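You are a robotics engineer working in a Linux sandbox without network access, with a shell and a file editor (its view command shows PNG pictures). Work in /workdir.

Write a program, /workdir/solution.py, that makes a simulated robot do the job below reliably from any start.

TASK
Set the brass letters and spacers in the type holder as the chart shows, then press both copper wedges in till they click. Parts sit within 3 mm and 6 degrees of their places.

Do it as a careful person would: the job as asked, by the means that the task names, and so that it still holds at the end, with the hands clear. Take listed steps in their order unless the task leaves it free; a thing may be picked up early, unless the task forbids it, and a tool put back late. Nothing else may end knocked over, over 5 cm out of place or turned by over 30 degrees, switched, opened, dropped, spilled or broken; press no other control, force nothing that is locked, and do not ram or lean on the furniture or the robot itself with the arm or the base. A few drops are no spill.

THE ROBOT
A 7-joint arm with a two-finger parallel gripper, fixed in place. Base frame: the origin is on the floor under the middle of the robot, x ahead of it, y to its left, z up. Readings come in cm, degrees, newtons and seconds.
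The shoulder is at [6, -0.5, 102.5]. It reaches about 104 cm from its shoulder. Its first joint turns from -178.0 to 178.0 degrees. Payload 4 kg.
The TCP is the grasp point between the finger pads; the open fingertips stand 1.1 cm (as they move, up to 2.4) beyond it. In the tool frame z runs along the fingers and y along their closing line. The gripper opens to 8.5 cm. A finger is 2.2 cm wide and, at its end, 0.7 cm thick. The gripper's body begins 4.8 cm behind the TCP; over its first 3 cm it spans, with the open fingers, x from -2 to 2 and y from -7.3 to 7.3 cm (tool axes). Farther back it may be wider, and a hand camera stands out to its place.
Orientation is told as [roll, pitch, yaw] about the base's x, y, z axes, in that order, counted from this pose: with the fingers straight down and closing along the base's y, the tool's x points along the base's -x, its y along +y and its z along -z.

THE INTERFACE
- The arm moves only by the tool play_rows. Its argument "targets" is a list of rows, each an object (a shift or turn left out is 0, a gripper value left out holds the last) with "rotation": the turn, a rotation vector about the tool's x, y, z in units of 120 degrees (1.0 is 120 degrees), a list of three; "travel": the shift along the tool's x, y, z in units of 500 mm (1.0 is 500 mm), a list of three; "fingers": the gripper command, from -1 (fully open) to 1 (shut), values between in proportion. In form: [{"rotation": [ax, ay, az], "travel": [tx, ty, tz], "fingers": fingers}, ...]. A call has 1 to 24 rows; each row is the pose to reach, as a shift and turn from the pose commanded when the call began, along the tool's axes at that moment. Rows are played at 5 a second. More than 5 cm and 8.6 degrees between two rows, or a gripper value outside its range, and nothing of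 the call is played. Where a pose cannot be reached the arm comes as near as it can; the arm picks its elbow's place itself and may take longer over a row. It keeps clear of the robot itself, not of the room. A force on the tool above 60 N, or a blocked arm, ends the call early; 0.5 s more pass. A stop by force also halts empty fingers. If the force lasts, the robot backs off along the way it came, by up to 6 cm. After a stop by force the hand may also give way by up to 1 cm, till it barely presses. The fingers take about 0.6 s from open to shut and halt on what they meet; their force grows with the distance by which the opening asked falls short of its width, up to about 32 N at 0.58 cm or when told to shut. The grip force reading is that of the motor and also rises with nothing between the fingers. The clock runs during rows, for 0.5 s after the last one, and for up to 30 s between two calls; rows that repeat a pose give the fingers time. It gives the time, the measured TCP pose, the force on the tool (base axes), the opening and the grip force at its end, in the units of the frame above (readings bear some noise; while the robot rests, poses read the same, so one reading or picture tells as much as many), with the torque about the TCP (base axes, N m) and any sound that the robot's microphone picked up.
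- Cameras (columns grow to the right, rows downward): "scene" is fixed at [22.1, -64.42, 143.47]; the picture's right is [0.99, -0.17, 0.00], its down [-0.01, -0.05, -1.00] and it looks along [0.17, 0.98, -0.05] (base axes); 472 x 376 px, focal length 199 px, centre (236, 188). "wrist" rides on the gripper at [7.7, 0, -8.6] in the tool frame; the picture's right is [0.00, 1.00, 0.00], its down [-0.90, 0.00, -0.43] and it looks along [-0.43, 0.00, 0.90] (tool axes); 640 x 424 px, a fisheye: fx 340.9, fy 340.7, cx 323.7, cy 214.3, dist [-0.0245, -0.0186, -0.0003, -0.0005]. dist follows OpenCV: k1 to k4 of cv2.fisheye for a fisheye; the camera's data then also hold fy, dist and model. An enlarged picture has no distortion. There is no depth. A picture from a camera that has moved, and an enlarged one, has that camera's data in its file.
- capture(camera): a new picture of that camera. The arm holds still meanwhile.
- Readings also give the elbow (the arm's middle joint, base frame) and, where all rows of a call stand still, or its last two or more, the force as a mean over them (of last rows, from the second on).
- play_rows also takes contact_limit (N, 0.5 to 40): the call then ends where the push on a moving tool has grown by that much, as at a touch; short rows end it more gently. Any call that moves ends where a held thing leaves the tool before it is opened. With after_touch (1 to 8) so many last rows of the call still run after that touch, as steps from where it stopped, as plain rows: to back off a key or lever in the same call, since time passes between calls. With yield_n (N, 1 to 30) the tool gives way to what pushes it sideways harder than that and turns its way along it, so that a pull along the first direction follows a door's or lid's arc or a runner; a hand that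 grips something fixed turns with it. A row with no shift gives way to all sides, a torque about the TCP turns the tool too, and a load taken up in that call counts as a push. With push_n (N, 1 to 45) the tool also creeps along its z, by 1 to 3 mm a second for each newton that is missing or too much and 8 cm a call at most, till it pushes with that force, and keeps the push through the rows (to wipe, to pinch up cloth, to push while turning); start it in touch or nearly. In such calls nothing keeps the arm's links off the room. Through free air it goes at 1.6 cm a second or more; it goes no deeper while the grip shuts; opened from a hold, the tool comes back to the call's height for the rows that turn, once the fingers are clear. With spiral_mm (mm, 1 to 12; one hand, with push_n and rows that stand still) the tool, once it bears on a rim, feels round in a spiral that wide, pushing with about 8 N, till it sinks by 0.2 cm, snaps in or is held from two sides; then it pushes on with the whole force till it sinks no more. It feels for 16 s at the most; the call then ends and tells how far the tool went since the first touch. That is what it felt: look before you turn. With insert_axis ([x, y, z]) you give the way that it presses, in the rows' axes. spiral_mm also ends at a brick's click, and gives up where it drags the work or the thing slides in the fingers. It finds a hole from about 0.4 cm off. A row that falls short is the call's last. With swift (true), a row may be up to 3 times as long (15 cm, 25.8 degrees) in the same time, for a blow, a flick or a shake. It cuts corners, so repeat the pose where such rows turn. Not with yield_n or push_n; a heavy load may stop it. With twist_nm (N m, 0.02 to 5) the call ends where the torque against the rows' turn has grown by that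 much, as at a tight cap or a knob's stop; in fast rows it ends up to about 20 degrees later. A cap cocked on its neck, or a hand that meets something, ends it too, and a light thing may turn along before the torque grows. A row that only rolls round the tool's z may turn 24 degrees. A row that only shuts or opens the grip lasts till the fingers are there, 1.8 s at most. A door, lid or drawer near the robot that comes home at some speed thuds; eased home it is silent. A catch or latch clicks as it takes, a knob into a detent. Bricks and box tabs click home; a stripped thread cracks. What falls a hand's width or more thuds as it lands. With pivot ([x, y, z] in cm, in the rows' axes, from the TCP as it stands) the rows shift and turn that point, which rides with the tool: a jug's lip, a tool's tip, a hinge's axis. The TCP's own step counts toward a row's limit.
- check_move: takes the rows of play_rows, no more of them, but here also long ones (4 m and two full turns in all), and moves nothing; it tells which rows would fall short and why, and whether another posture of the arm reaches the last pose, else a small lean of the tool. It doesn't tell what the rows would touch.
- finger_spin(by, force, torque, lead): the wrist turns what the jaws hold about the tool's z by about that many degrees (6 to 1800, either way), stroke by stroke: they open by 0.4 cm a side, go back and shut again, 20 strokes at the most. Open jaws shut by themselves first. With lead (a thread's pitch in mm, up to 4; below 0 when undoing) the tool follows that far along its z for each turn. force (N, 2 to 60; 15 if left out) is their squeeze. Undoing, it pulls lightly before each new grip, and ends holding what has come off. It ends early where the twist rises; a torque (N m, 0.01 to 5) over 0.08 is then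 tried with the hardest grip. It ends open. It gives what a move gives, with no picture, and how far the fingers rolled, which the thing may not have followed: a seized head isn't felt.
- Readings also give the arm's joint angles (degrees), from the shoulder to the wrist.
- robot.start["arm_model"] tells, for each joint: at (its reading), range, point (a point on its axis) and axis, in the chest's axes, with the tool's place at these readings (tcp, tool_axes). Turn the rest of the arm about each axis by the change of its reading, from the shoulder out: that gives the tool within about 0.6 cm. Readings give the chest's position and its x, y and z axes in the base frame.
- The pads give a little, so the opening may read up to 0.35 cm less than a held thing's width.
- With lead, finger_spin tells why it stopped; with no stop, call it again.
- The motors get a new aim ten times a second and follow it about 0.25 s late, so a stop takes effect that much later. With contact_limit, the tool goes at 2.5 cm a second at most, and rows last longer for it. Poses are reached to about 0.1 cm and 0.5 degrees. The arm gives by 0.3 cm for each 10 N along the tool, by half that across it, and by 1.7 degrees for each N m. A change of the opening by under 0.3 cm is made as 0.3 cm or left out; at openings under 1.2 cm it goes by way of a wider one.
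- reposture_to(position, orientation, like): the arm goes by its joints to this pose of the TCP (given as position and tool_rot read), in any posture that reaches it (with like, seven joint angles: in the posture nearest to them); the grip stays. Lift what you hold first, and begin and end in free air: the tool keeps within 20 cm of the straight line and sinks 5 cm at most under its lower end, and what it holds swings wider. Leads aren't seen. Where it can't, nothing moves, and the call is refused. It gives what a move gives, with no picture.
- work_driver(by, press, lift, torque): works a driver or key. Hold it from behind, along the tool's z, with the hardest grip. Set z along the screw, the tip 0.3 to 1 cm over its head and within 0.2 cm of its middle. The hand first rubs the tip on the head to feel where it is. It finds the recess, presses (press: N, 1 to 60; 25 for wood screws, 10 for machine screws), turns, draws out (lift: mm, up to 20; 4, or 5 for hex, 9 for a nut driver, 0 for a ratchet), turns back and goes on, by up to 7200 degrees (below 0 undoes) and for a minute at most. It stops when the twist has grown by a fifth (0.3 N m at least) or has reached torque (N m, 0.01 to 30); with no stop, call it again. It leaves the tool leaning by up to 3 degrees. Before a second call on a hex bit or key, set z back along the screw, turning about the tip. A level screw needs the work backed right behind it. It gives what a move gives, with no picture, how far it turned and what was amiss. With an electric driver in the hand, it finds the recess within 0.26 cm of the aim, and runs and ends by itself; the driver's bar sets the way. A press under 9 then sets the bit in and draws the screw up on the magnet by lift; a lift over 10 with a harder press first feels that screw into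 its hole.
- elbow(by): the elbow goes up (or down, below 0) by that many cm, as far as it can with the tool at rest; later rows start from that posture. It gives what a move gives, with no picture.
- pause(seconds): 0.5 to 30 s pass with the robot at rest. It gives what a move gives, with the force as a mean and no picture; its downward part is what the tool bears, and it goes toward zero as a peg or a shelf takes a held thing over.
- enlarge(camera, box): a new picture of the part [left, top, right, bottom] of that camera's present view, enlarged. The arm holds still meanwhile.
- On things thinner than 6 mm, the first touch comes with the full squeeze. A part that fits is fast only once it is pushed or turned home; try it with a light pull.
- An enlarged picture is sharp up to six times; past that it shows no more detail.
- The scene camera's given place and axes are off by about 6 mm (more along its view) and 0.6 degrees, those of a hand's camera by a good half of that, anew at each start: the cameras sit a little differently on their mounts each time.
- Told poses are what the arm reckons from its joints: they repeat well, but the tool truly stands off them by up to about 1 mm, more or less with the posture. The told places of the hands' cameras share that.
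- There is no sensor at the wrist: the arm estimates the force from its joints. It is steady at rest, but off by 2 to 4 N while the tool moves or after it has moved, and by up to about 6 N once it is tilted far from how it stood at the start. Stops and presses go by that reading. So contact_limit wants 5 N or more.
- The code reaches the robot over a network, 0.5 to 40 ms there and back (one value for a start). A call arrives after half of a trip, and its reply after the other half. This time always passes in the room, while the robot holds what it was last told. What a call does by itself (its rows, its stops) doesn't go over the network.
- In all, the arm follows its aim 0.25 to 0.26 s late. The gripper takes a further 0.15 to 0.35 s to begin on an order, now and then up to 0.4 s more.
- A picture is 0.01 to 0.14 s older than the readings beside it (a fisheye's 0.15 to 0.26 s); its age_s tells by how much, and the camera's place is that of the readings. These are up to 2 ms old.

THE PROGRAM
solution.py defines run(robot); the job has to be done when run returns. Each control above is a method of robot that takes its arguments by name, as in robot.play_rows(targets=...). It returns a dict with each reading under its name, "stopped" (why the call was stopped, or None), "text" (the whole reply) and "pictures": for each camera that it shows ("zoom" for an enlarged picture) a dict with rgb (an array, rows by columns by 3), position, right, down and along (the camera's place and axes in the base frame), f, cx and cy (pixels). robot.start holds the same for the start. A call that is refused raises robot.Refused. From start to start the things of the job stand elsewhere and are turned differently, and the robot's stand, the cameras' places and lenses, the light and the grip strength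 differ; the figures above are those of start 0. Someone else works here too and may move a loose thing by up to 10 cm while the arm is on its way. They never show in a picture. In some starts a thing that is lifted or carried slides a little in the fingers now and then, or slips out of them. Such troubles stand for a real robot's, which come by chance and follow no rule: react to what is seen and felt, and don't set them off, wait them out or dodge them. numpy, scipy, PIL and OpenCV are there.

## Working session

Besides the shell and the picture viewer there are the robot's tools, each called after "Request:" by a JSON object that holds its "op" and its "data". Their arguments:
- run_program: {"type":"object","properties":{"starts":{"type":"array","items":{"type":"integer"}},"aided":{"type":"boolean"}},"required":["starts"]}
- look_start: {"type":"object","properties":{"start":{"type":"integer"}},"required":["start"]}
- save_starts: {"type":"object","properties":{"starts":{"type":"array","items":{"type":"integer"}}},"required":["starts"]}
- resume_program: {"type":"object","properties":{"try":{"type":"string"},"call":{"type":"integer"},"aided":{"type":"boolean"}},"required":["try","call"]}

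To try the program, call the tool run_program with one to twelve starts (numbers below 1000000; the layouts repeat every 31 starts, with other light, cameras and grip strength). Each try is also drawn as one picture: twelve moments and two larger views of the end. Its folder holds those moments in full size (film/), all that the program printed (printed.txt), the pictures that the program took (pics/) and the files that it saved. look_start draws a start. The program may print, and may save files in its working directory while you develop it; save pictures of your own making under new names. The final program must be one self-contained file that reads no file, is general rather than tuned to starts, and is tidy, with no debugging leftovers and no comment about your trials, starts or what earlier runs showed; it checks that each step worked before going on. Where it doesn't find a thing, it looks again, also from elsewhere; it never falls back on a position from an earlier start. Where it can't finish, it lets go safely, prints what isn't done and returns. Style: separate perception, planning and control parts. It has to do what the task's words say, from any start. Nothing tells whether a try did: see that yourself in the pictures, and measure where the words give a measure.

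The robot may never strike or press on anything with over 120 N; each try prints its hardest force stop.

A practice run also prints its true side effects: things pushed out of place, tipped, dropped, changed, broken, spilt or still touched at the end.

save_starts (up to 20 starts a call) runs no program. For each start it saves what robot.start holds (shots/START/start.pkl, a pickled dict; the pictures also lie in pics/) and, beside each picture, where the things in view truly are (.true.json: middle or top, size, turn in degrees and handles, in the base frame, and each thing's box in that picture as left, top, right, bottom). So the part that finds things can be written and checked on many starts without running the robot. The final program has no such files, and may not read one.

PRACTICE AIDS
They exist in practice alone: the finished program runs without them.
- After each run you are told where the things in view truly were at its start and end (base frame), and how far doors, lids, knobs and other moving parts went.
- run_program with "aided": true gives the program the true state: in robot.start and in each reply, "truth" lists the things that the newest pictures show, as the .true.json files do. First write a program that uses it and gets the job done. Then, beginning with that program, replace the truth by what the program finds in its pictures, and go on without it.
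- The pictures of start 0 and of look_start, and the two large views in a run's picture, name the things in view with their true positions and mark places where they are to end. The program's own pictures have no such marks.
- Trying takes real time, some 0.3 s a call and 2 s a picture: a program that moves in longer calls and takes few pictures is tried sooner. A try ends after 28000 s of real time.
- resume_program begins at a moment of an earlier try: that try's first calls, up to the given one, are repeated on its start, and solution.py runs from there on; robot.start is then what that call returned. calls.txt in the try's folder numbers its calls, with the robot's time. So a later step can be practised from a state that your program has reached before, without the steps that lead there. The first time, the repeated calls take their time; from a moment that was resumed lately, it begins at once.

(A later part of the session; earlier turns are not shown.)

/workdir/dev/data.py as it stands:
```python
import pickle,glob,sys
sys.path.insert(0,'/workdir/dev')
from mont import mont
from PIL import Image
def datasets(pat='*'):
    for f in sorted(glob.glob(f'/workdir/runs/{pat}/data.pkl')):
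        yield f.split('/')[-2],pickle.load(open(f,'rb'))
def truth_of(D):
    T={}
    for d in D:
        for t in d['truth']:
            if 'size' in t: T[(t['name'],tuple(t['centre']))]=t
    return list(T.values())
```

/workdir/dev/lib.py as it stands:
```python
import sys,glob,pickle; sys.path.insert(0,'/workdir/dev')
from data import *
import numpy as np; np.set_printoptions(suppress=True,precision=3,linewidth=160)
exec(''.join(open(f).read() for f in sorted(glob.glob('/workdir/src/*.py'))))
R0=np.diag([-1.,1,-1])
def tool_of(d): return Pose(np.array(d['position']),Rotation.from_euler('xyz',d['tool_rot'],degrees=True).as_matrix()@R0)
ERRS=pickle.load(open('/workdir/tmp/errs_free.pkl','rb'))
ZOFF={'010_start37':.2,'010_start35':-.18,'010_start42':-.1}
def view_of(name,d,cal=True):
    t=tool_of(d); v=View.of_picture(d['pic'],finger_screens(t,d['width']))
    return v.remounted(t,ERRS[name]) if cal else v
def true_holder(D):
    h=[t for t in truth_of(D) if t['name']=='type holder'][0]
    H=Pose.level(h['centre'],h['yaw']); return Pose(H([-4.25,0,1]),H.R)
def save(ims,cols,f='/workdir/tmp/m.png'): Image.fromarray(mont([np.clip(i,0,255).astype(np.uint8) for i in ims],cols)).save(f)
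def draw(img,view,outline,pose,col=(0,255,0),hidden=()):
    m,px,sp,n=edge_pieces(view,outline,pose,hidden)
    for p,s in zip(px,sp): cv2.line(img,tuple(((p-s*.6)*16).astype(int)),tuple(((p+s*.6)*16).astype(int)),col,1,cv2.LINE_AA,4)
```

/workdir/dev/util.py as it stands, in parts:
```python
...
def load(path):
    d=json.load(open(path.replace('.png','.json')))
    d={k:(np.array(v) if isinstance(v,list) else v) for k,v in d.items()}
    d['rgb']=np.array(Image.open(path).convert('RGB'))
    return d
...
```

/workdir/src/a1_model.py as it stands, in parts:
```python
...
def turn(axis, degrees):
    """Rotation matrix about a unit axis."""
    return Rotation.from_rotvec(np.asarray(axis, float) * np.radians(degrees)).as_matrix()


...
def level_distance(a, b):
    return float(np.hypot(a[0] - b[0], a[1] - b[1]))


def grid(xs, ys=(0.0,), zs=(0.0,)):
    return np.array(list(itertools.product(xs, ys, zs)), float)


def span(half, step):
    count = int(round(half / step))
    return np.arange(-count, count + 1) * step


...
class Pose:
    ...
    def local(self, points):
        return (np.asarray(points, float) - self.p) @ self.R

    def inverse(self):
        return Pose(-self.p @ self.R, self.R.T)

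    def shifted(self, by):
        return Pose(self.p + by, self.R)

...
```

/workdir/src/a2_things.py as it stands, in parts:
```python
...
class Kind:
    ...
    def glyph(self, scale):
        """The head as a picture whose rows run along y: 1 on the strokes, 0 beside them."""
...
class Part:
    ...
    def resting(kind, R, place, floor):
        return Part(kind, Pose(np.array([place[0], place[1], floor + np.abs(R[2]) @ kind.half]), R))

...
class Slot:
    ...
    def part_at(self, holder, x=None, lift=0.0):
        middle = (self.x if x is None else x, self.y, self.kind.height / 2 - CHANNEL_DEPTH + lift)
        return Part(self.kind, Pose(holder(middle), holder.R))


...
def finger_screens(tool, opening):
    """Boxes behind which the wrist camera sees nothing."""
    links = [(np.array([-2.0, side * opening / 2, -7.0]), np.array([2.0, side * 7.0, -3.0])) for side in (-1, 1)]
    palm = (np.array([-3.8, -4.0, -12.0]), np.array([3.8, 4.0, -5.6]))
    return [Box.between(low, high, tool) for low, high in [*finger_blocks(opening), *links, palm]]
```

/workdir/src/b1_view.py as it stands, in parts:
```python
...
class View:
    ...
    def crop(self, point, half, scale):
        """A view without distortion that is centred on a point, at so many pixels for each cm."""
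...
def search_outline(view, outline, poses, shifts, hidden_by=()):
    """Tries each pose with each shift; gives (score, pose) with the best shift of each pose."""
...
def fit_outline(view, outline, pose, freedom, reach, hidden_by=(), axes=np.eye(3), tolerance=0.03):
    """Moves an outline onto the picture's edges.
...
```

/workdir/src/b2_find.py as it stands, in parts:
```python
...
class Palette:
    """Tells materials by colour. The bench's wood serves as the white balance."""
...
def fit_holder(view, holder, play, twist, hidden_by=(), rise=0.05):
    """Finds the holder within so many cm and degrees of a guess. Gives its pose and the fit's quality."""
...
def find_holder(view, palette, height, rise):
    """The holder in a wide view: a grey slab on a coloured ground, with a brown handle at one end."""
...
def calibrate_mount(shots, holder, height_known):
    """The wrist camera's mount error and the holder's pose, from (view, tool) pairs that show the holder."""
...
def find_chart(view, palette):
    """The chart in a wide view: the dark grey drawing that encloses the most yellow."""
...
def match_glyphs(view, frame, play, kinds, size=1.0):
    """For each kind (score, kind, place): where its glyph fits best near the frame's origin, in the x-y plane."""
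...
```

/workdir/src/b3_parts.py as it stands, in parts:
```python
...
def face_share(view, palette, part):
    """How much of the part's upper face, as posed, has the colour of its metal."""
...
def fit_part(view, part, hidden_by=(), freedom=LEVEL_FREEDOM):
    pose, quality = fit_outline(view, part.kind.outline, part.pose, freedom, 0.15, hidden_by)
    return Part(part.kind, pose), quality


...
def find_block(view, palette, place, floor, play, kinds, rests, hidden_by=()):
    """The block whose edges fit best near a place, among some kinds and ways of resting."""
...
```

View /workdir/tmp/m.png

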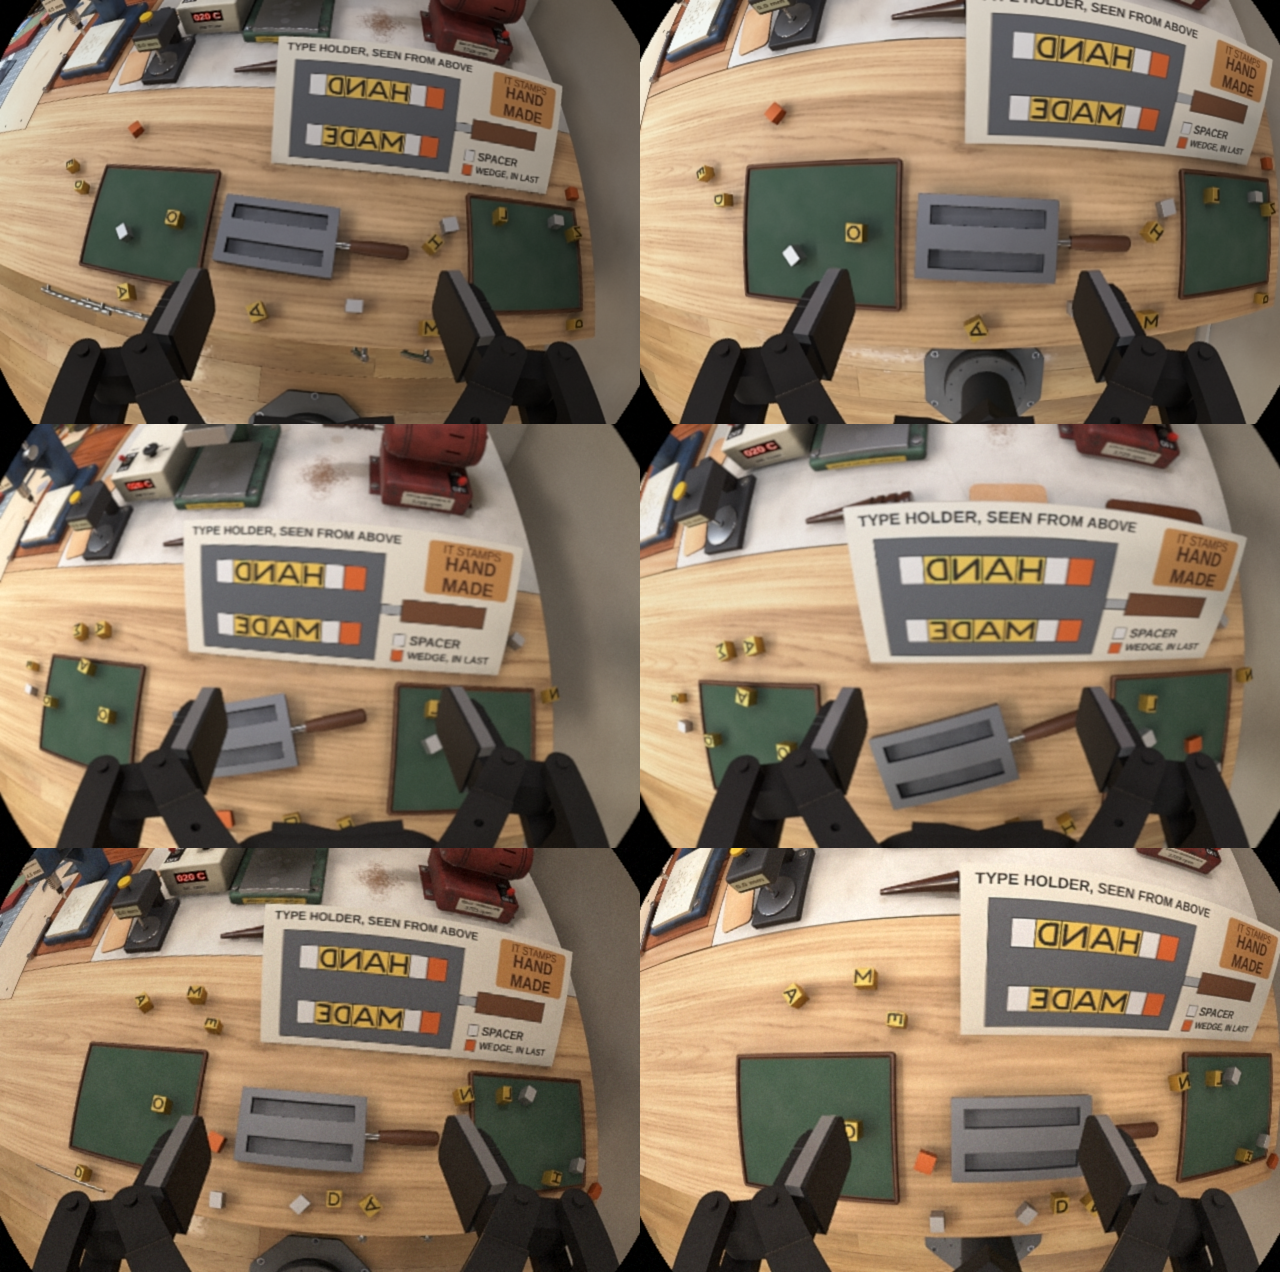

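```bash
cd /workdir && ls shots | head -40; cat > tmp/t.py <<'E'
exec(open('/workdir/dev/lib.py').read())
import os
for s in sorted(os.listdir('shots'),key=int)[:12]:
    st=pickle.load(open(f'shots/{s}/start.pkl','rb'))
    if s=='0': print(st.keys()); print(st['arm_model'])
    print(s,st['chest position'],st['position'],st['tool_rot'],st['joint angles'])
D=pickle.load(open('runs/011_start37/data2.pkl','rb'))
print([d['tag'] for d in D])
ims=[cv2.resize(d['pic']['rgb'],(426,426),interpolation=cv2.INTER_AREA) for d in D if d['tag'][0] in('pregrasp','hover','hoverz') and d['tag'][1] in ('letter e block','letter d block','spacer')][:9]
save(ims,3)
E
python3 tmp/t.py
```

```text
0
1
10
11
2
3
4
5
6
7
8
9
dict_keys(['stopped', 'text', 'time', 'position', 'tool_rot', 'force', 'ft_torque', 'width', 'finger_force', 'joint angles', 'elbow', 'chest position', 'chest axes', 'pictures', 'arm_model'])
{'at': [-2.09, 1.12, 19.02, 77.17, -0.37, 101.77, -159.01], 'range': [[-175.0, 175.0], [-126.0, 126.0], [-175.0, 175.0], [2.0, 145.0], [-175.0, 175.0], [-117.0, 117.0], [-175.0, 175.0]], 'point': [[6.0, 0.0, -12.84], [5.98, -0.54, 0.0], [6.37, -1.19, 21.03], [7.01, -0.61, 42.06], [26.28, -7.34, 46.31], [35.97, -11.04, 48.47], [35.98, -11.02, 31.73]], 'axis': [[0.0, 0.0, 1.0], [0.0364, 0.9993, 0.0], [-0.0195, 0.0007, -0.9998], [0.36, 0.9329, -0.0064], [-0.9138, 0.3512, -0.2039], [0.3588, 0.9334, 0.0], [0.0001, 0.0, 1.0]], 'slides': [False, False, False, False, False, False, False], 'tcp': [35.98, -11.02, 17.52], 'tool_axes': [[-1.0, 0.0006, 0.0001], [0.0006, 1.0, 0.0], [-0.0001, 0.0, -1.0]]}
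0 [-0.01, 0.0, 102.46] [36.0, -11.01, 119.99] [0.0, 0.0, 0.0] [-2.1, 1.1, 19.0, 77.2, -0.4, 101.8, -159.0]
1 [-0.01, 0.01, 102.51] [39.83, 22.99, 110.39] [0.0, 0.1, 0.0] [18.2, 14.4, -21.1, 80.2, 5.1, 86.4, 140.9]
2 [0.01, 0.02, 102.49] [35.45, 12.69, 114.08] [0.0, 0.0, -0.1] [12.3, 1.2, -11.1, 88.0, 0.2, 90.9, 156.5]
3 [-0.01, 0.01, 102.48] [43.55, 5.6, 110.45] [0.0, -0.1, 0.0] [-42.9, 24.1, -77.1, 84.3, 23.5, 89.9, 147.0]
4 [0.02, 0.0, 102.48] [20.87, 31.31, 110.4] [0.0, 0.0, 0.0] [64.3, 4.6, -0.1, 91.0, 0.0, 84.4, 115.7]
5 [-0.01, -0.0, 102.47] [37.25, 5.18, 121.0] [0.0, 0.0, 0.0] [118.1, -23.3, 72.9, 76.4, 23.6, 109.2, 141.6]
6 [0.01, -0.01, 102.46] [35.22, 29.54, 117.83] [-0.1, -0.1, 0.1] [44.7, 14.6, -0.8, 65.2, 0.3, 100.2, 134.7]
7 [0.0, -0.0, 102.46] [32.64, 29.59, 110.49] [0.0, 0.0, 0.0] [45.9, 11.7, -2.5, 82.4, 0.5, 85.9, 131.7]
8 [-0.01, 0.02, 102.48] [36.9, 7.64, 120.01] [0.1, -0.1, 0.0] [120.1, -21.5, 74.5, 78.5, 21.6, 106.3, 139.6]
9 [0.0, 0.01, 102.46] [43.19, 15.77, 117.46] [0.0, 0.0, 0.0] [-2.9, 16.2, -37.8, 67.2, 10.0, 99.7, 147.9]
10 [0.0, 0.01, 102.5] [37.62, -0.28, 117.99] [0.0, 0.0, 0.0] [107.7, -26.6, 70.0, 82.9, 25.8, 105.2, 147.4]
11 [-0.01, -0.01, 102.48] [0.62, 37.63, 116.53] [0.0, 0.0, -0.1] [100.4, 9.2, 3.1, 74.5, -0.5, 96.4, 82.5]
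['overview', 'survey', 'survey', 'survey', ('pre', 'spacer'), ('pregrasp', 'spacer'), ('hover', 'spacer'), ('hoverz', 'spacer'), ('after', 'spacer'), ('pre', 'letter e block'), ('pregrasp', 'letter e block'), ('hover', 'letter e block'), ('hoverz', 'letter e block'), ('after', 'letter e block'), ('pre', 'letter d block'), ('pregrasp', 'letter d block'), ('hover', 'letter d block'), ('hoverz', 'letter d block'), ('after', 'letter d block'), ('pre', 'letter a block'), ('pregrasp', 'letter a block'), ('hover', 'letter a block'), ('hoverz', 'letter a block'), ('after', 'letter a block'), ('pre', 'letter m block'), ('pregrasp', 'letter m block'), ('hover', 'letter m block'), ('hoverz', 'letter m block'), ('after', 'letter m block'), ('pre', 'spacer'), ('pregrasp', 'spacer'), ('hover', 'spacer'), ('hoverz', 'spacer'), ('after', 'spacer'), ('pre', 'copper wedge'), ('held', 'copper wedge'), ('pre', 'copper wedge'), ('pregrasp', 'copper wedge'), ('hover', 'copper wedge'), ('hoverz', 'copper wedge'), ('after', 'copper wedge'), 'end']
```

View /workdir/tmp/m.png

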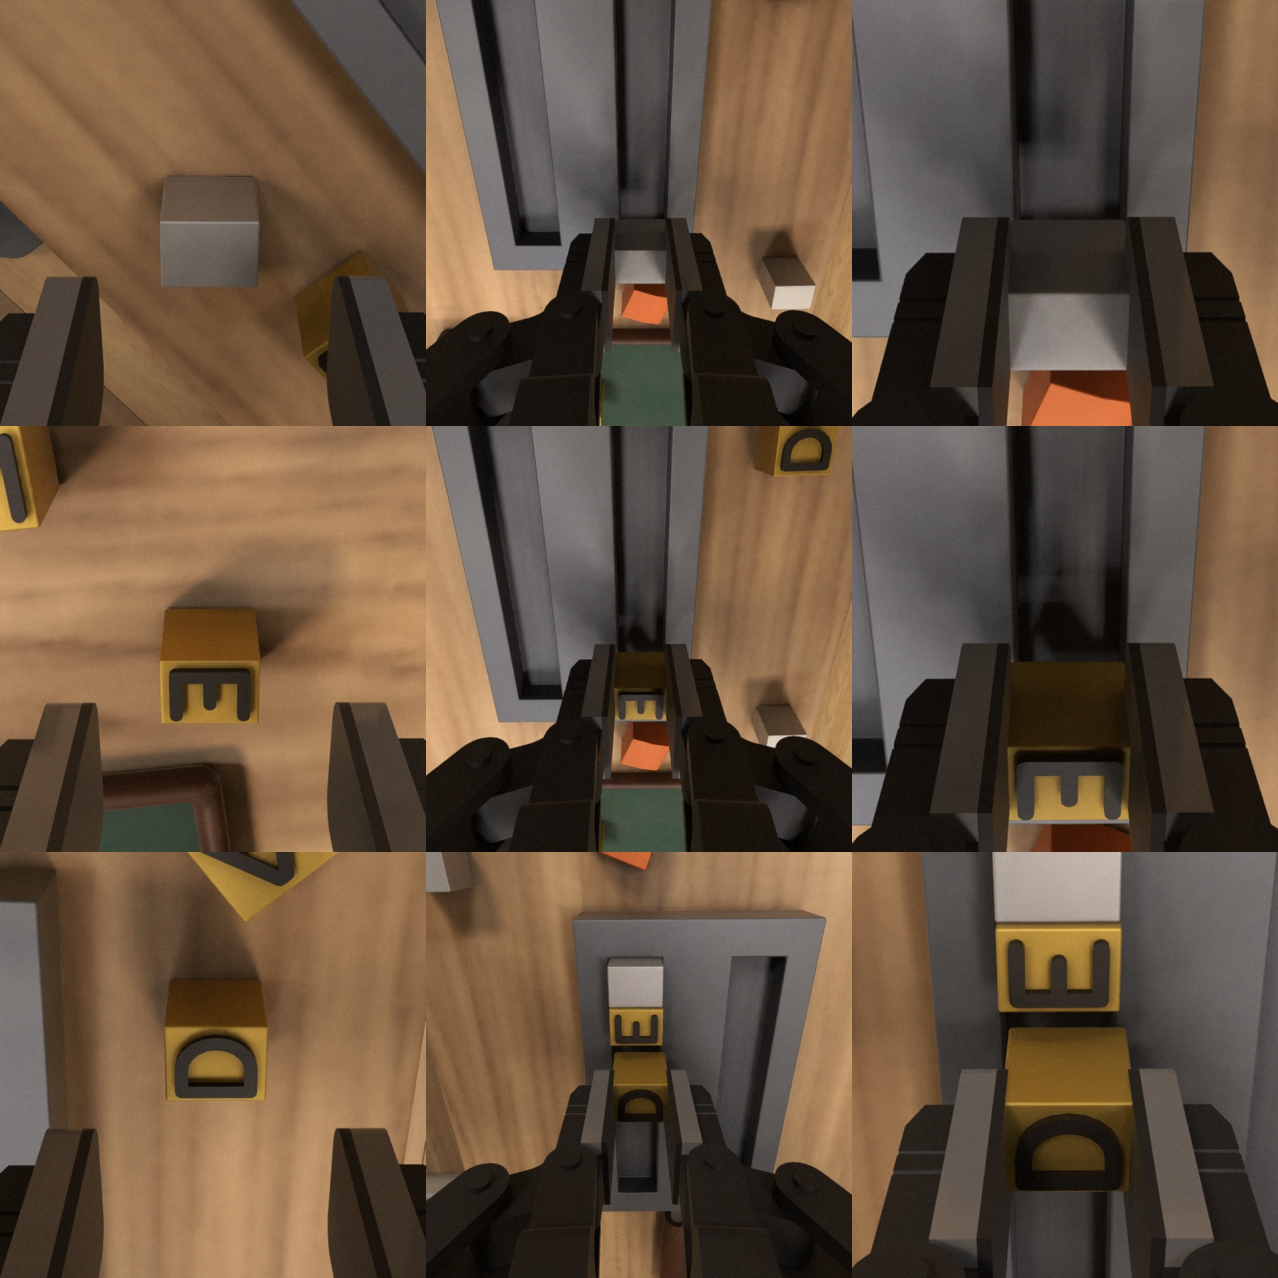

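```bash
cd /workdir && cat > src/b4_check.py <<'E'


def head_frame(part):
    return Pose(part.pose(UP * (part.kind.height / 2 + GLYPH_RISE)), part.pose.R)


def glyph_score(view, part):
    """How well the part's head, as posed, shows its glyph."""
    return match_glyphs(view, head_frame(part), np.full(2, 0.15), [part.kind])[0][0]


def track_part(view, palette, part, hidden_by):
    """The part again, if it rests within some millimetres and degrees of where it was."""
    guesses = [Pose(part.pose.p, turn(UP, angle) @ part.pose.R) for angle in span(12, 3)]
    found = search_outline(view.crop(part.pose.p, 3, 22), part.kind.outline, guesses,
                           grid(span(0.6, 0.05), span(0.6, 0.05)), hidden_by)
    if not found:
        return None
    part, quality = fit_part(view, Part(part.kind, found[0][1]), hidden_by, np.array([0.15, 0.15, 0, 0, 0, 3]))
    looks_right = glyph_score(view, part) if part.upright and part.kind.strokes else face_share(view, palette, part)
    return part if quality > 0.55 and looks_right > 0.5 else None


def fit_held(view, tool, part):
    """The part between the pads, where it can only shift and turn in their plane. Gives it with the fit's quality."""
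    coarse = view.crop(part.pose.p, 3, 30)
    guesses = [Pose(part.pose.p, turn(tool.R[:, 1], angle) @ part.pose.R) for angle in span(24, 4)]
    shifts = grid(span(0.8, 0.04), (0.0,), span(0.8, 0.1)) @ tool.R.T
    starts = [part.pose] + [pose for _, pose in search_outline(coarse, part.kind.outline, guesses, shifts)[:3]]
    fits = [fit_outline(view, part.kind.outline, pose, np.array([0.2, 0.05, 0.15, 0.3, 3, 0.5]), 0.2, axes=tool.R, tolerance=0.02)
            for pose in starts]
    pose, quality = max(fits[1:] + [(fits[0][0], fits[0][1] + 0.08)], key=lambda entry: entry[1])
    return Part(part.kind, pose), quality


def find_seated(view, palette, holder, slot, near, play, hidden_by=()):
    """Where along its channel the slot's part sits, or None if none sits there straight and all the way down."""
    part = slot.part_at(holder, near)
    if slot.kind.strokes:
        frame = head_frame(part)
        score, kind, place = max((match_glyphs(view, Pose(frame.p, turn(UP, angle) @ frame.R), np.array([play, 0.4]), [slot.kind])[0]
                                  for angle in span(3, 1.5)), key=lambda entry: entry[0])
        seen = score > 0.65
    else:
        shifts = grid(span(play, 0.04), span(0.3, 0.04)) @ holder.R.T
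        found = search_outline(view.crop(part.pose.p, 2 + play, 25), slot.kind.outline, [part.pose], shifts, hidden_by)
        if not found:
            return None
        part, score = fit_part(view, Part(slot.kind, found[0][1]), hidden_by, np.array([0.1, 0.1, 0, 0, 0, 1]))
        place, seen = part.pose.p, score > 0.5 and face_share(view, palette, part) > 0.6
    x, y, _ = holder.local(place)
    DBG.append((slot.kind.name, round(score, 2), round(x, 2), round(y - slot.y, 2)))
    return float(x) if seen and abs(y - slot.y) < 0.18 else None


DBG = []
E
cat > tmp/t.py <<'E'
exec(open('/workdir/dev/lib.py').read())
import time
D=pickle.load(open('runs/011_start37/data2.pkl','rb'))
name='010_start37'
KN={k.name.lower():k for k in LETTERS}
def kind_of(n): return SPACER if n=='spacer' else WEDGE if 'wedge' in n else KN[n.split()[1]]
pal=Palette(view_of(name,D[0]))
H=true_holder(D[:4]); H=H.shifted(UP*0.2)
ims=[]
for i,d in enumerate(D):
    if d['tag'][0]=='pregrasp':
        k=kind_of(d['tag'][1]); tool=tool_of(d); v=view_of(name,d)
        ts=[t for t in d['truth'] if t['name']==d['tag'][1]]
        t=min(ts,key=lambda t:level_distance(t['centre'],tool.p))
        part=Part.resting(k,turn(UP,t['yaw']+4),np.array(t['centre'])+[.2,-.2,0],t['foot_top_z'][0]+.2)
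        t0=time.time(); p=track_part(v,pal,part,[])
        print('track',k.name,None if p is None else (p.pose.p-t['centre'],round(p.pose.yaw-t['yaw'],1)),round(time.time()-t0,2))
        grasp_tool=tool.shifted(-UP*4); held=grasp_tool.inverse()@(p or part).pose
    if d['tag'][0] in('hover','hoverz'):
        tool=tool_of(d); v=view_of(name,d); v.screens=finger_screens(tool,2.0)
        side=np.sign(held.R[0,0]); h=Pose(held.p*[1,0,1],np.diag([side,-side,-1.]))
        t0=time.time(); p,q=fit_held(v,tool,Part(k,tool@h))
        l=tool.inverse()@p.pose
        t=min([t for t in d['truth'] if t['name']==d['tag'][1]],key=lambda t:np.linalg.norm(t['centre']-tool.p))
        print('  ',d['tag'][0],'q%.2f'%q,'shift',l.p-h.p,'rot',Rotation.from_matrix(l.R@h.R.T).as_rotvec(degrees=True).round(1),'vs truth',tool.R.T@(p.pose.p-t['centre']),round(time.time()-t0,2),end=' ')
        if d['tag'][0]=='hover':
            hf,hq=fit_holder(v,H,0.6,3,[p.box]); print('holder q%.2f'%hq,H.local(hf.p),round(hf.yaw-H.yaw,2),'part y',(hf.local(p.pose.p)[1]+2.1525).round(3),'true',(true_holder(D[:4]).local(t['centre'])[1]+2.1525).round(3),end='')
        else:
            im=np.ascontiguousarray(d['pic']['rgb']).copy(); draw(im,v,k.outline,p.pose); ims.append(cv2.resize(im[150:640,100:540],None,fx=.7,fy=.7))
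        print()
save(ims,4)
E
python3 tmp/t.py
```

```text
track spacer (array([-0.121,  0.028,  0.2  ]), -0.4) 0.07
   hover q0.83 shift [ 0.179 -0.032 -0.051] rot [-0.  -0.3  0. ] vs truth [-0.22   0.024 -0.274] 0.08 holder q0.83 [-0.14  -0.056  0.08 ] 0.38 part y 0.163 true 0.102
   hoverz q0.84 shift [0.184 0.021 0.023] rot [-0.   0.6  0. ] vs truth [-0.201  0.147 -0.2  ] 0.09 
track E (array([-0.28 ,  0.029,  0.1  ]), 0.4) 0.06
   hover q0.71 shift [-0.205  0.036  0.187] rot [0.  8.8 0. ] vs truth [-0.501  0.073  0.213] 0.08 holder q0.82 [-0.354 -0.067  0.092] 0.35 part y 0.047 true 0.031
   hoverz q0.85 shift [ 0.16  -0.028 -0.259] rot [ 0.   1.9 -0. ] vs truth [-0.136  0.009 -0.232] 0.09 
track D (array([-0.087,  0.065,  0.1  ]), 0.1) 0.05
   hover q0.76 shift [-0.317  0.005  0.301] rot [-0.   2.3  0. ] vs truth [-0.147  0.015  0.102] 0.08 holder q0.76 [-0.101 -0.007  0.083] 0.29 part y 0.131 true 0.102
   hoverz q0.83 shift [-0.242 -0.029  0.182] rot [-0.   1.5  0. ] vs truth [-0.072 -0.02  -0.016] 0.09 
track A (array([-0.052,  0.055,  0.1  ]), -0.1) 0.06
   hover q0.71 shift [-0.097 -0.025  0.089] rot [ 0.   1.2 -0.1] vs truth [-0.22   0.057 -0.001] 0.08 holder q0.76 [-0.197 -0.009  0.078] 0.33 part y 0.054 true 0.102
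   hoverz q0.77 shift [ 0.078 -0.029 -0.221] rot [-0.   0.2  0.1] vs truth [-0.045  0.057 -0.311] 0.09 
track M (array([-0.164, -0.025,  0.1  ]), -0.1) 0.06
   hover q0.74 shift [ 0.045 -0.003 -0.188] rot [0.  0.5 0. ] vs truth [ 0.036 -0.056 -0.221] 0.08 holder q0.71 [-0.111 -0.04   0.078] 0.34 part y 0.074 true 0.102
   hoverz q0.78 shift [ 0.043 -0.01  -0.193] rot [0. 1. 0.] vs truth [ 0.041 -0.056 -0.216] 0.1 
track spacer (array([-0.017, -0.035,  0.2  ]), 0.6) 0.05
   hover q0.69 shift [-0.151  0.011 -0.714] rot [-0.   8.4  0.1] vs truth [-0.027 -0.023 -0.165] 0.08 holder q0.72 [-0.109  0.002  0.068] 0.4 part y 0.119 true 0.173
   hoverz q0.74 shift [-0.13   0.016 -0.748] rot [-0.   8.   0.1] vs truth [ 0.023 -0.003 -0.2  ] 0.08 
track wedge (array([0.081, 0.382, 0.4  ]), 0.3) 0.05
   hover q0.65 shift [-0.084 -0.005  0.102] rot [ 0.  -2.4 -0.1] vs truth [ 0.29  -0.012 -0.198] 0.08 holder q0.71 [-0.143 -0.018  0.062] 0.39 part y 0.145 true 0.173
   hoverz q0.76 shift [-0.092 -0.007  0.125] rot [ 0.  -1.7 -0.1] vs truth [ 0.366 -0.037 -0.175] 0.08 
```

View /workdir/tmp/m.png

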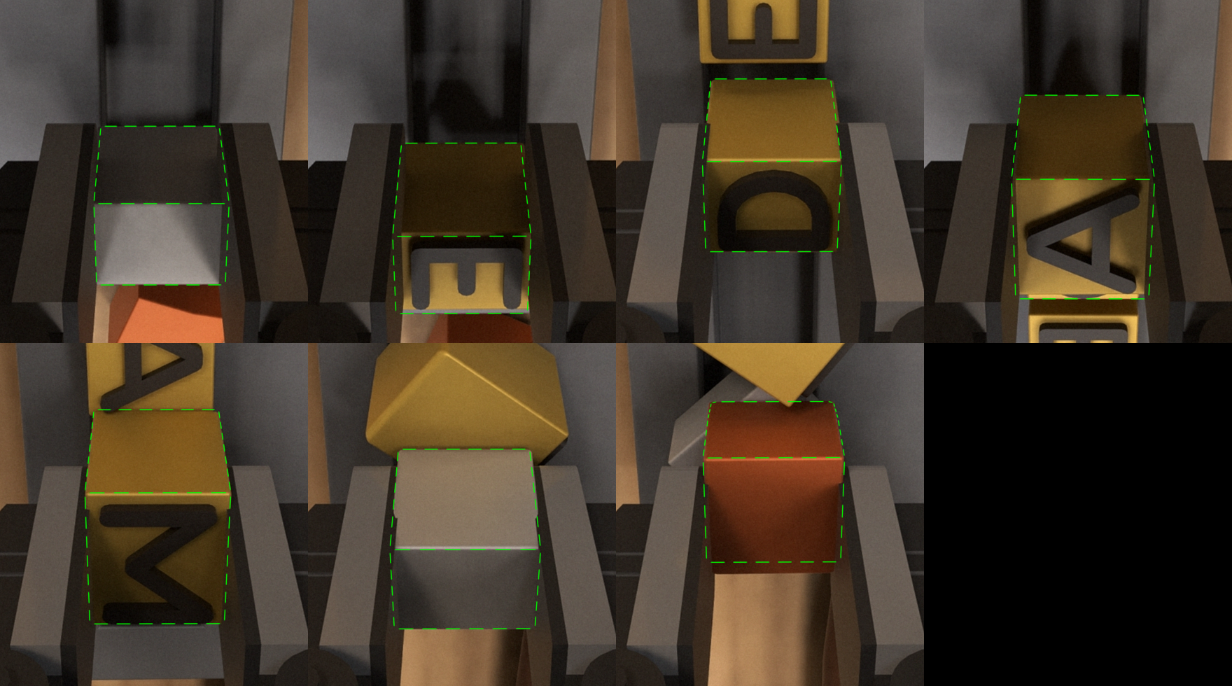

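```bash
cd /workdir && cat > tmp/t.py <<'E'
exec(open('/workdir/dev/lib.py').read())
import time
CAL={}
for name,D in datasets():
    shots=[(view_of(name,d,False),tool_of(d)) for d in D if d['tag']=='holder']
    v=view_of(name,D[0],False); pal=Palette(v); ch=find_chart(v,pal)
    H0=find_holder(v,pal,ch.p[2]-3.0,2.0); H=true_holder(D)
    t0=time.time(); r=calibrate_mount(shots,H0,False)
    if r is None: print(name,'FAIL',H.local(H0.p)); continue
    e,Hc=r; CAL[name]=(e,Hc)
    print(name,'chartz %.1f'%ch.p[2],'H0',H.local(H0.p).round(1),'Hc',H.local(Hc.p).round(2),round(Hc.yaw-H.yaw,2),'err',e[:3].round(2),np.degrees(e[3:]).round(2),'old',(e-ERRS[name])[:3].round(2),np.degrees((e-ERRS[name])[3:]).round(2),round(time.time()-t0,1))
pickle.dump(CAL,open('tmp/cal.pkl','wb'))
print([t for t in truth_of(D) if 'wedge' in t['name']][0])
E
python3 tmp/t.py
```

```text
009_start33 chartz 93.8 H0 [-0.1  0.5  0.2] Hc [0.02 0.03 0.05] 0.56 err [-0.28 -0.27 -0.18] [-0.26 -0.24 -0.48] old [-0.  0.  0.] [-0.01  0.    0.02] 1.8
009_start34 chartz 93.4 H0 [ 0.1  0.4 -0.4] Hc [-0.02 -0.01 -0.04] 0.48 err [ 0.03 -0.11 -0.44] [ 0.27 -0.09 -0.51] old [ 0.01  0.   -0.01] [-0.01 -0.01  0.04] 1.8
009_start36 chartz 93.6 H0 [-0.1  0.5  0.1] Hc [-0.09 -0.02 -0.01] -0.13 err [-0.58 -0.02 -0.31] [0.02 0.39 0.19] old [-0.01  0.    0.  ] [0.   0.01 0.  ] 2.1
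009_start38 chartz 92.7 H0 [-0.5  0.1 -0.8] Hc [-0.08  0.06  0.01] 1.24 err [ 0.49  0.18 -0.78] [ 0.25 -0.19 -1.08] old [ 0. -0. -0.] [-0.01 -0.    0.01] 1.7
010_start31 chartz 93.2 H0 [-0.   0.1 -0.3] Hc [ 0.03 -0.01 -0.07] 0.27 err [ 0.09 -0.13 -0.3 ] [ 0.28  0.2  -0.96] old [ 0.  0. -0.] [-0.   -0.    0.01] 1.7
010_start32 chartz 93.0 H0 [ 0.1  0.2 -0.6] Hc [-0.07 -0.04 -0.05] 0.25 err [-0.01 -0.28 -0.55] [-0.07  0.28 -0.  ] old [-0.   -0.    0.01] [-0.  0.  0.] 1.6
010_start35 chartz 92.5 H0 [ 0.5  0.2 -0.8] Hc [-0.   -0.03 -0.18] 0.45 err [ 0.28 -0.36 -0.83] [0.19 0.03 0.04] old [ 0.01 -0.   -0.01] [ 0.   -0.   -0.01] 1.6
010_start37 chartz 94.1 H0 [-0.2  0.1  0.6] Hc [-0.16 -0.07  0.2 ] 0.26 err [-0.26 -0.16  0.18] [-0.28 -0.11 -0.14] old [-0. -0. -0.] [-0.01  0.01  0.01] 2.0
010_start39 chartz 92.9 H0 [ 0.   0.5 -0.7] Hc [-0.07  0.03 -0.05] 0.54 err [ 0.13 -0.15 -0.77] [ 0.07 -0.08 -0.49] old [ 0.    0.   -0.01] [ 0.01  0.   -0.01] 1.7
010_start40 chartz 93.9 H0 [-0.2  0.4  0.3] Hc [ 0.06 -0.03  0.06] -0.06 err [-0.27 -0.01 -0.04] [-0.27 -0.41 -0.31] old [ 0.    0.   -0.01] [-0.   -0.    0.01] 1.5Traceback (most recent call last):
  File "/workdir/tmp/t.py", line 7, in <module>
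    H0=find_holder(v,pal,ch.p[2]-3.0,2.0); H=true_holder(D)
                         ^^^^
AttributeError: 'NoneType' object has no attribute 'p'
```

```bash
cd /workdir && cat > tmp/t.py <<'E'
exec(open('/workdir/dev/lib.py').read())
ims=[]
for name,D in datasets('010_start4[12]'):
    for cal in (False,True):
        v=view_of(name,D[0],cal); pal=Palette(v); ch=find_chart(v,pal); print(name,cal,None if ch is None else ch.p, [None if (c:=find_chart(view_of(name,d,cal),pal)) is None else c.p.round(1) for d in D if d['tag']=='survey'])
    ims.append(D[0]['pic']['rgb'])
save(ims,2)
E
python3 tmp/t.py
```

```text
010_start41 False None [None, array([46.8, 53.6, 94.5]), array([46.9, 53.6, 94.3]), array([47. , 53.4, 94.4]), None]
010_start41 True None [None, array([46.7, 54.2, 93.6]), array([46.9, 54.4, 93.4]), array([47.1, 54.2, 93.5]), None]
010_start42 False [43.452 57.822 93.6  ] [None, array([43.4, 57.8, 93.8]), array([43.5, 57.7, 93.4]), array([43.7, 57.4, 93.3]), array([43.8, 57.3, 93.4])]
010_start42 True [43.595 57.903 93.577] [None, array([43.6, 57.9, 93.7]), array([43.6, 57.7, 93.3]), array([43.6, 57.3, 93.3]), array([43.7, 57. , 93.3])]
```

View /workdir/tmp/m.png

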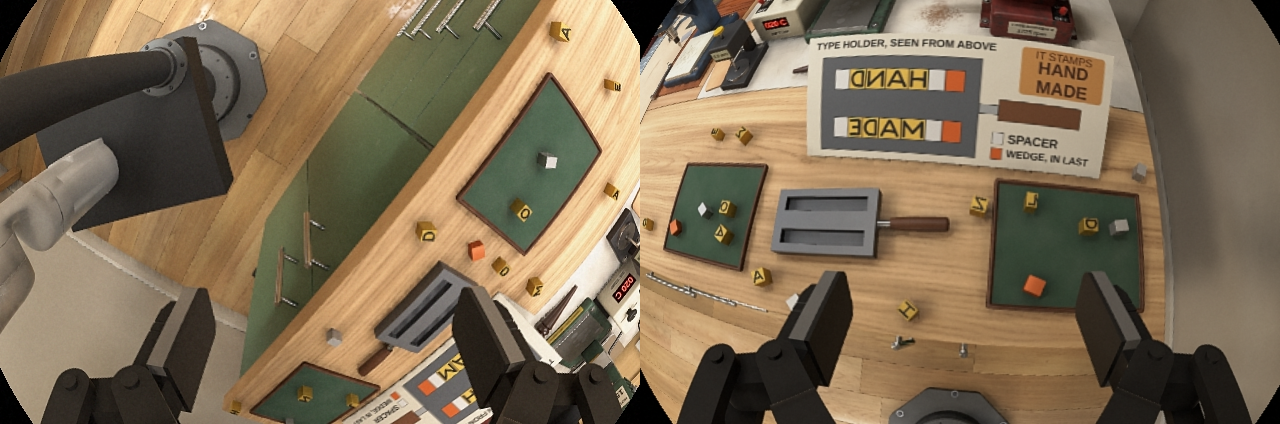

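```bash
cd /workdir && cat > tmp/t.py <<'E'
exec(open('/workdir/dev/lib.py').read())
D=pickle.load(open('runs/014_start37/data2.pkl','rb')); name='010_start37'
print([d['tag'] for d in D])
pal=Palette(view_of(name,D[0]))
ims=[]
d=D[0]; v=view_of(name,d); t=[t for t in d['truth'] if 'wedge' in t['name']]; print(t)
f=find_block(v,pal,np.array([34,24.7]),88.7,1.0,[WEDGE],RESTING_TURNS); print([(p.pose.p,p.pose.R[2].round(1),round(q,2)) for p,q in f])
im=np.ascontiguousarray(d['pic']['rgb']).copy(); draw(im,v,WEDGE.outline,f[0][0].pose); ims.append(cv2.resize(im[160:480,160:480],(640,640),interpolation=cv2.INTER_CUBIC))
ims.append(D[2]['pic']['rgb'])
ims.append(D[3]['pic']['rgb']); ims.append(D[-1]['pic']['rgb'])
save(ims,2)
E
python3 tmp/t.py
```

```text
['pregrasp', 'hover', 'hoverz', 'after', 'shut', 'end']
[{'name': 'copper wedge', 'centre': [25.8, 42.2, 89.3], 'size': [1.6, 1.8, 2.0], 'yaw': -156.0, 'tilt': 90, 'foot_top_z': [88.5, 90.1]}, {'name': 'copper wedge', 'centre': [34.0, 24.7, 89.5], 'size': [1.6, 1.8, 2.0], 'yaw': 131.0, 'tilt': 0, 'foot_top_z': [88.5, 90.5]}]
[(array([33.963, 24.696, 89.698]), array([0., 0., 1.]), np.float64(0.91)), (array([34.074, 24.571, 89.702]), array([ 0., -0., -1.]), np.float64(0.78)), (array([34.207, 24.412, 89.504]), array([-1., -0.,  0.]), np.float64(0.69)), (array([34.107, 24.681, 89.701]), array([-0., -0.,  1.]), np.float64(0.64)), (array([33.964, 24.564, 89.602]), array([-0.,  1., -0.]), np.float64(0.61)), (array([34.209, 24.538, 89.503]), array([-1., -0., -0.]), np.float64(0.61)), (array([34.192, 24.538, 89.502]), array([-1.,  0.,  0.]), np.float64(0.6)), (array([33.98 , 24.564, 89.602]), array([ 0.,  1., -0.]), np.float64(0.6)), (array([34.157, 24.478, 89.501]), array([-1., -0.,  0.]), np.float64(0.56))]
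```

View /workdir/tmp/m.png

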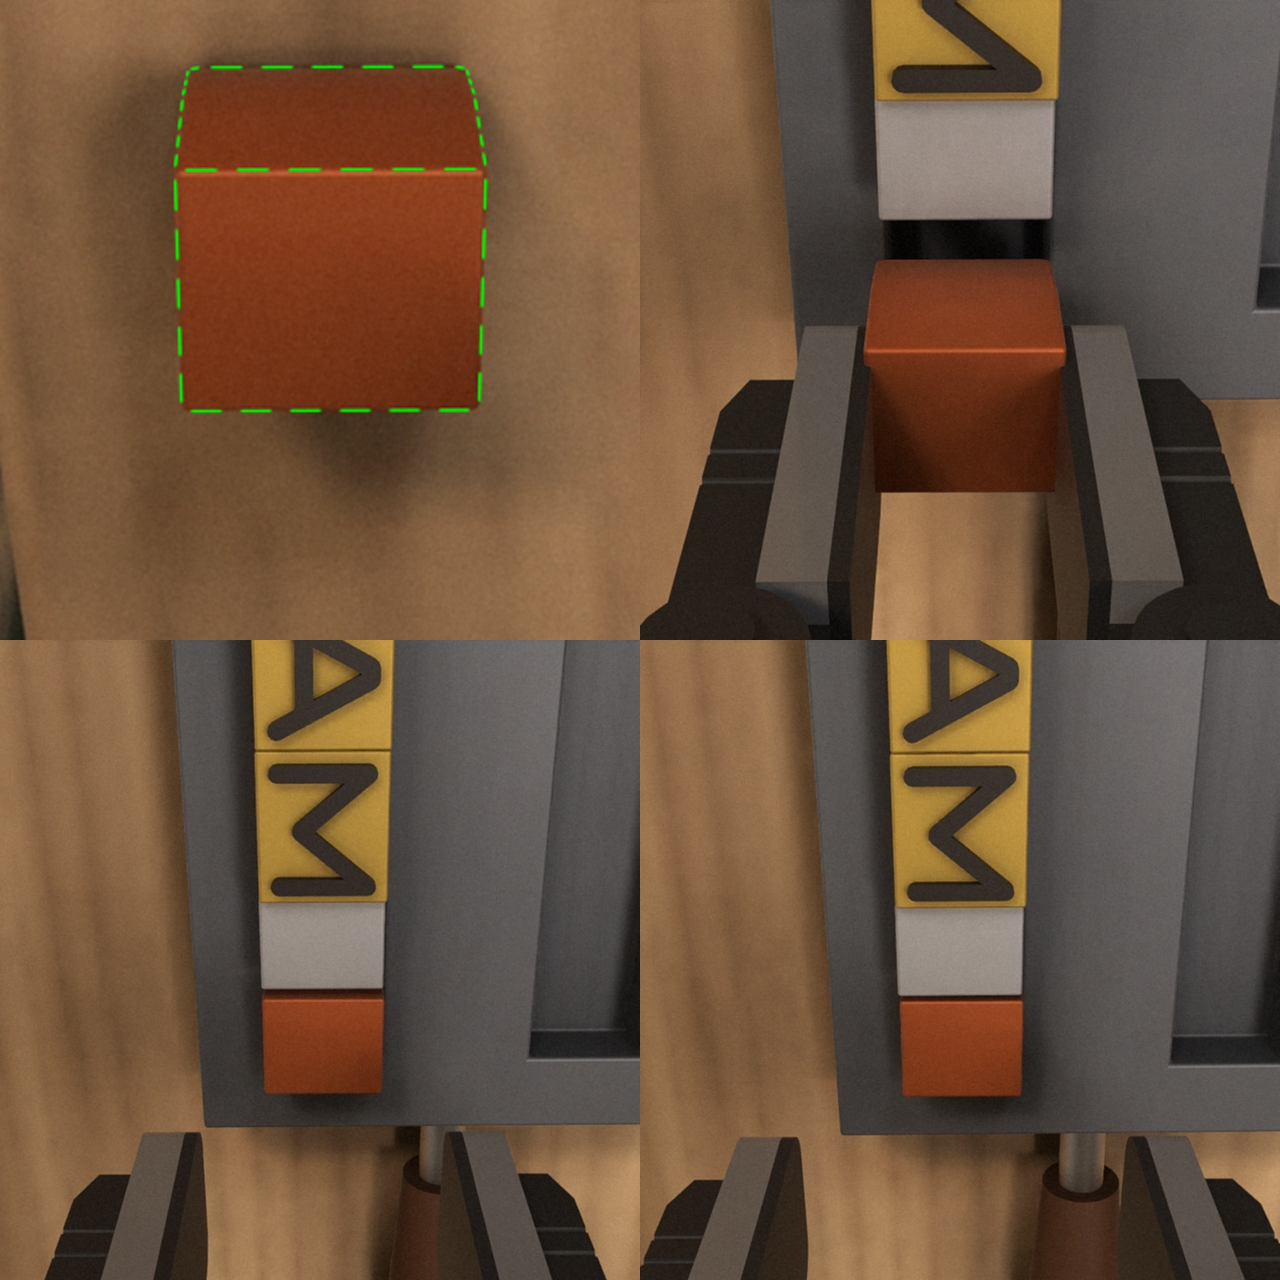

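```bash
cd /workdir && cat > tmp/t.py <<'E'
exec(open('/workdir/dev/lib.py').read())
import time
D=pickle.load(open('runs/011_start37/data2.pkl','rb'))
D2=pickle.load(open('runs/014_start37/data2.pkl','rb'))
for d in D2[:3]: d['tag']=(d['tag'],'copper wedge')
name='010_start37'
KN={k.name.lower():k for k in LETTERS}
def kind_of(n): return SPACER if n=='spacer' else WEDGE if 'wedge' in n else KN[n.split()[1]]
pal=Palette(view_of(name,D[0]))
ims=[]
for i,d in enumerate(D[:30]+D2[:3]):
    if d['tag'][0]=='pregrasp':
        k=kind_of(d['tag'][1]); tool=tool_of(d); v=view_of(name,d)
        ts=[t for t in d['truth'] if t['name']==d['tag'][1]]
        t=min(ts,key=lambda t:level_distance(t['centre'],tool.p))
        part=Part.resting(k,turn(UP,t['yaw']+4),np.array(t['centre'])+[.2,-.2,0],t['foot_top_z'][0]+.2)
        p=track_part(v,pal,part,[])
        grasp_tool=tool.shifted(-UP*4); held=grasp_tool.inverse()@(p or part).pose
    if d['tag'][0] in('hoverz',):
        tool=tool_of(d); v=view_of(name,d); v.screens=finger_screens(tool,1.65)[:2]
        side=np.sign(held.R[0,0]); h=Pose(held.p*[1,0,1],np.diag([side,-side,-1.]))
        t=min([t for t in d['truth'] if t['name']==d['tag'][1]],key=lambda t:np.linalg.norm(t['centre']-tool.p))
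        print(k.name,'held',h.p,'truth in tool',tool.local(np.array(t['centre'])+[0,0,.2]),t['tilt'])
        for dz in (0,-.6,.6):
            p,q=fit_held(v,tool,Part(k,tool@h.shifted(UP*dz)))
            l=tool.inverse()@p.pose
            print('     dz',dz,'q%.2f'%q,'fit',l.p,'rot',Rotation.from_matrix(l.R@h.R.T).as_rotvec(degrees=True).round(1))
E
python3 tmp/t.py
```

```text
spacer held [-0.628 -0.     2.468] truth in tool [-0.242 -0.127  2.491] 1
     dz 0 q1.00 fit [-0.443  0.     2.49 ] rot [-0.   0.6  0. ]
     dz -0.6 q0.92 fit [-0.431 -0.     2.476] rot [-0.   0.7  0. ]
     dz 0.6 q0.92 fit [-0.433 -0.     2.477] rot [-0.   0.6  0. ]
E held [-0.795 -0.     2.45 ] truth in tool [-0.501 -0.036  2.224] 0
     dz 0 q0.89 fit [-0.673 -0.     2.242] rot [ 0.  2. -0.]
     dz -0.6 q0.91 fit [-0.875 -0.     2.483] rot [-0.   8.6  0. ]
     dz 0.6 q0.91 fit [-0.875 -0.     2.483] rot [-0.   8.6  0. ]
D held [ 0.377 -0.     2.351] truth in tool [ 0.206 -0.009  2.349] 0
     dz 0 q0.97 fit [ 0.201 -0.005  2.441] rot [-0.  -0.1 -0. ]
     dz -0.6 q0.90 fit [0.107 0.005 2.576] rot [-0.   1.6  0. ]
     dz 0.6 q0.90 fit [0.107 0.005 2.576] rot [-0.   1.6  0. ]
A held [-0.174 -0.     2.37 ] truth in tool [-0.05  -0.087  2.26 ] 0
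     dz 0 q0.97 fit [-0.088 -0.011  2.139] rot [-0.   0.2  0.1]
     dz -0.6 q0.91 fit [-0.068 -0.013  2.112] rot [-0.   0.2  0.1]
     dz 0.6 q0.80 fit [-0.232 -0.016  2.279] rot [ 0.  15.2 -0. ]
M held [ 0.214 -0.     2.348] truth in tool [0.216 0.048 2.171] 1
     dz 0 q0.96 fit [ 0.261 -0.008  2.149] rot [ 0.  1. -0.]
     dz -0.6 q0.88 fit [ 0.269 -0.008  2.137] rot [ 0.  1. -0.]
     dz 0.6 q0.87 fit [ 0.281 -0.008  2.119] rot [ 0.  1. -0.]
wedge held [0.462 0.    2.421] truth in tool [0.348 0.063 2.429] 0
     dz 0 q1.00 fit [0.409 0.005 2.421] rot [ 0.  0. -0.]
     dz -0.6 q0.92 fit [0.421 0.005 2.403] rot [ 0.  0. -0.]
     dz 0.6 q0.92 fit [0.421 0.005 2.403] rot [ 0.  0. -0.]
```

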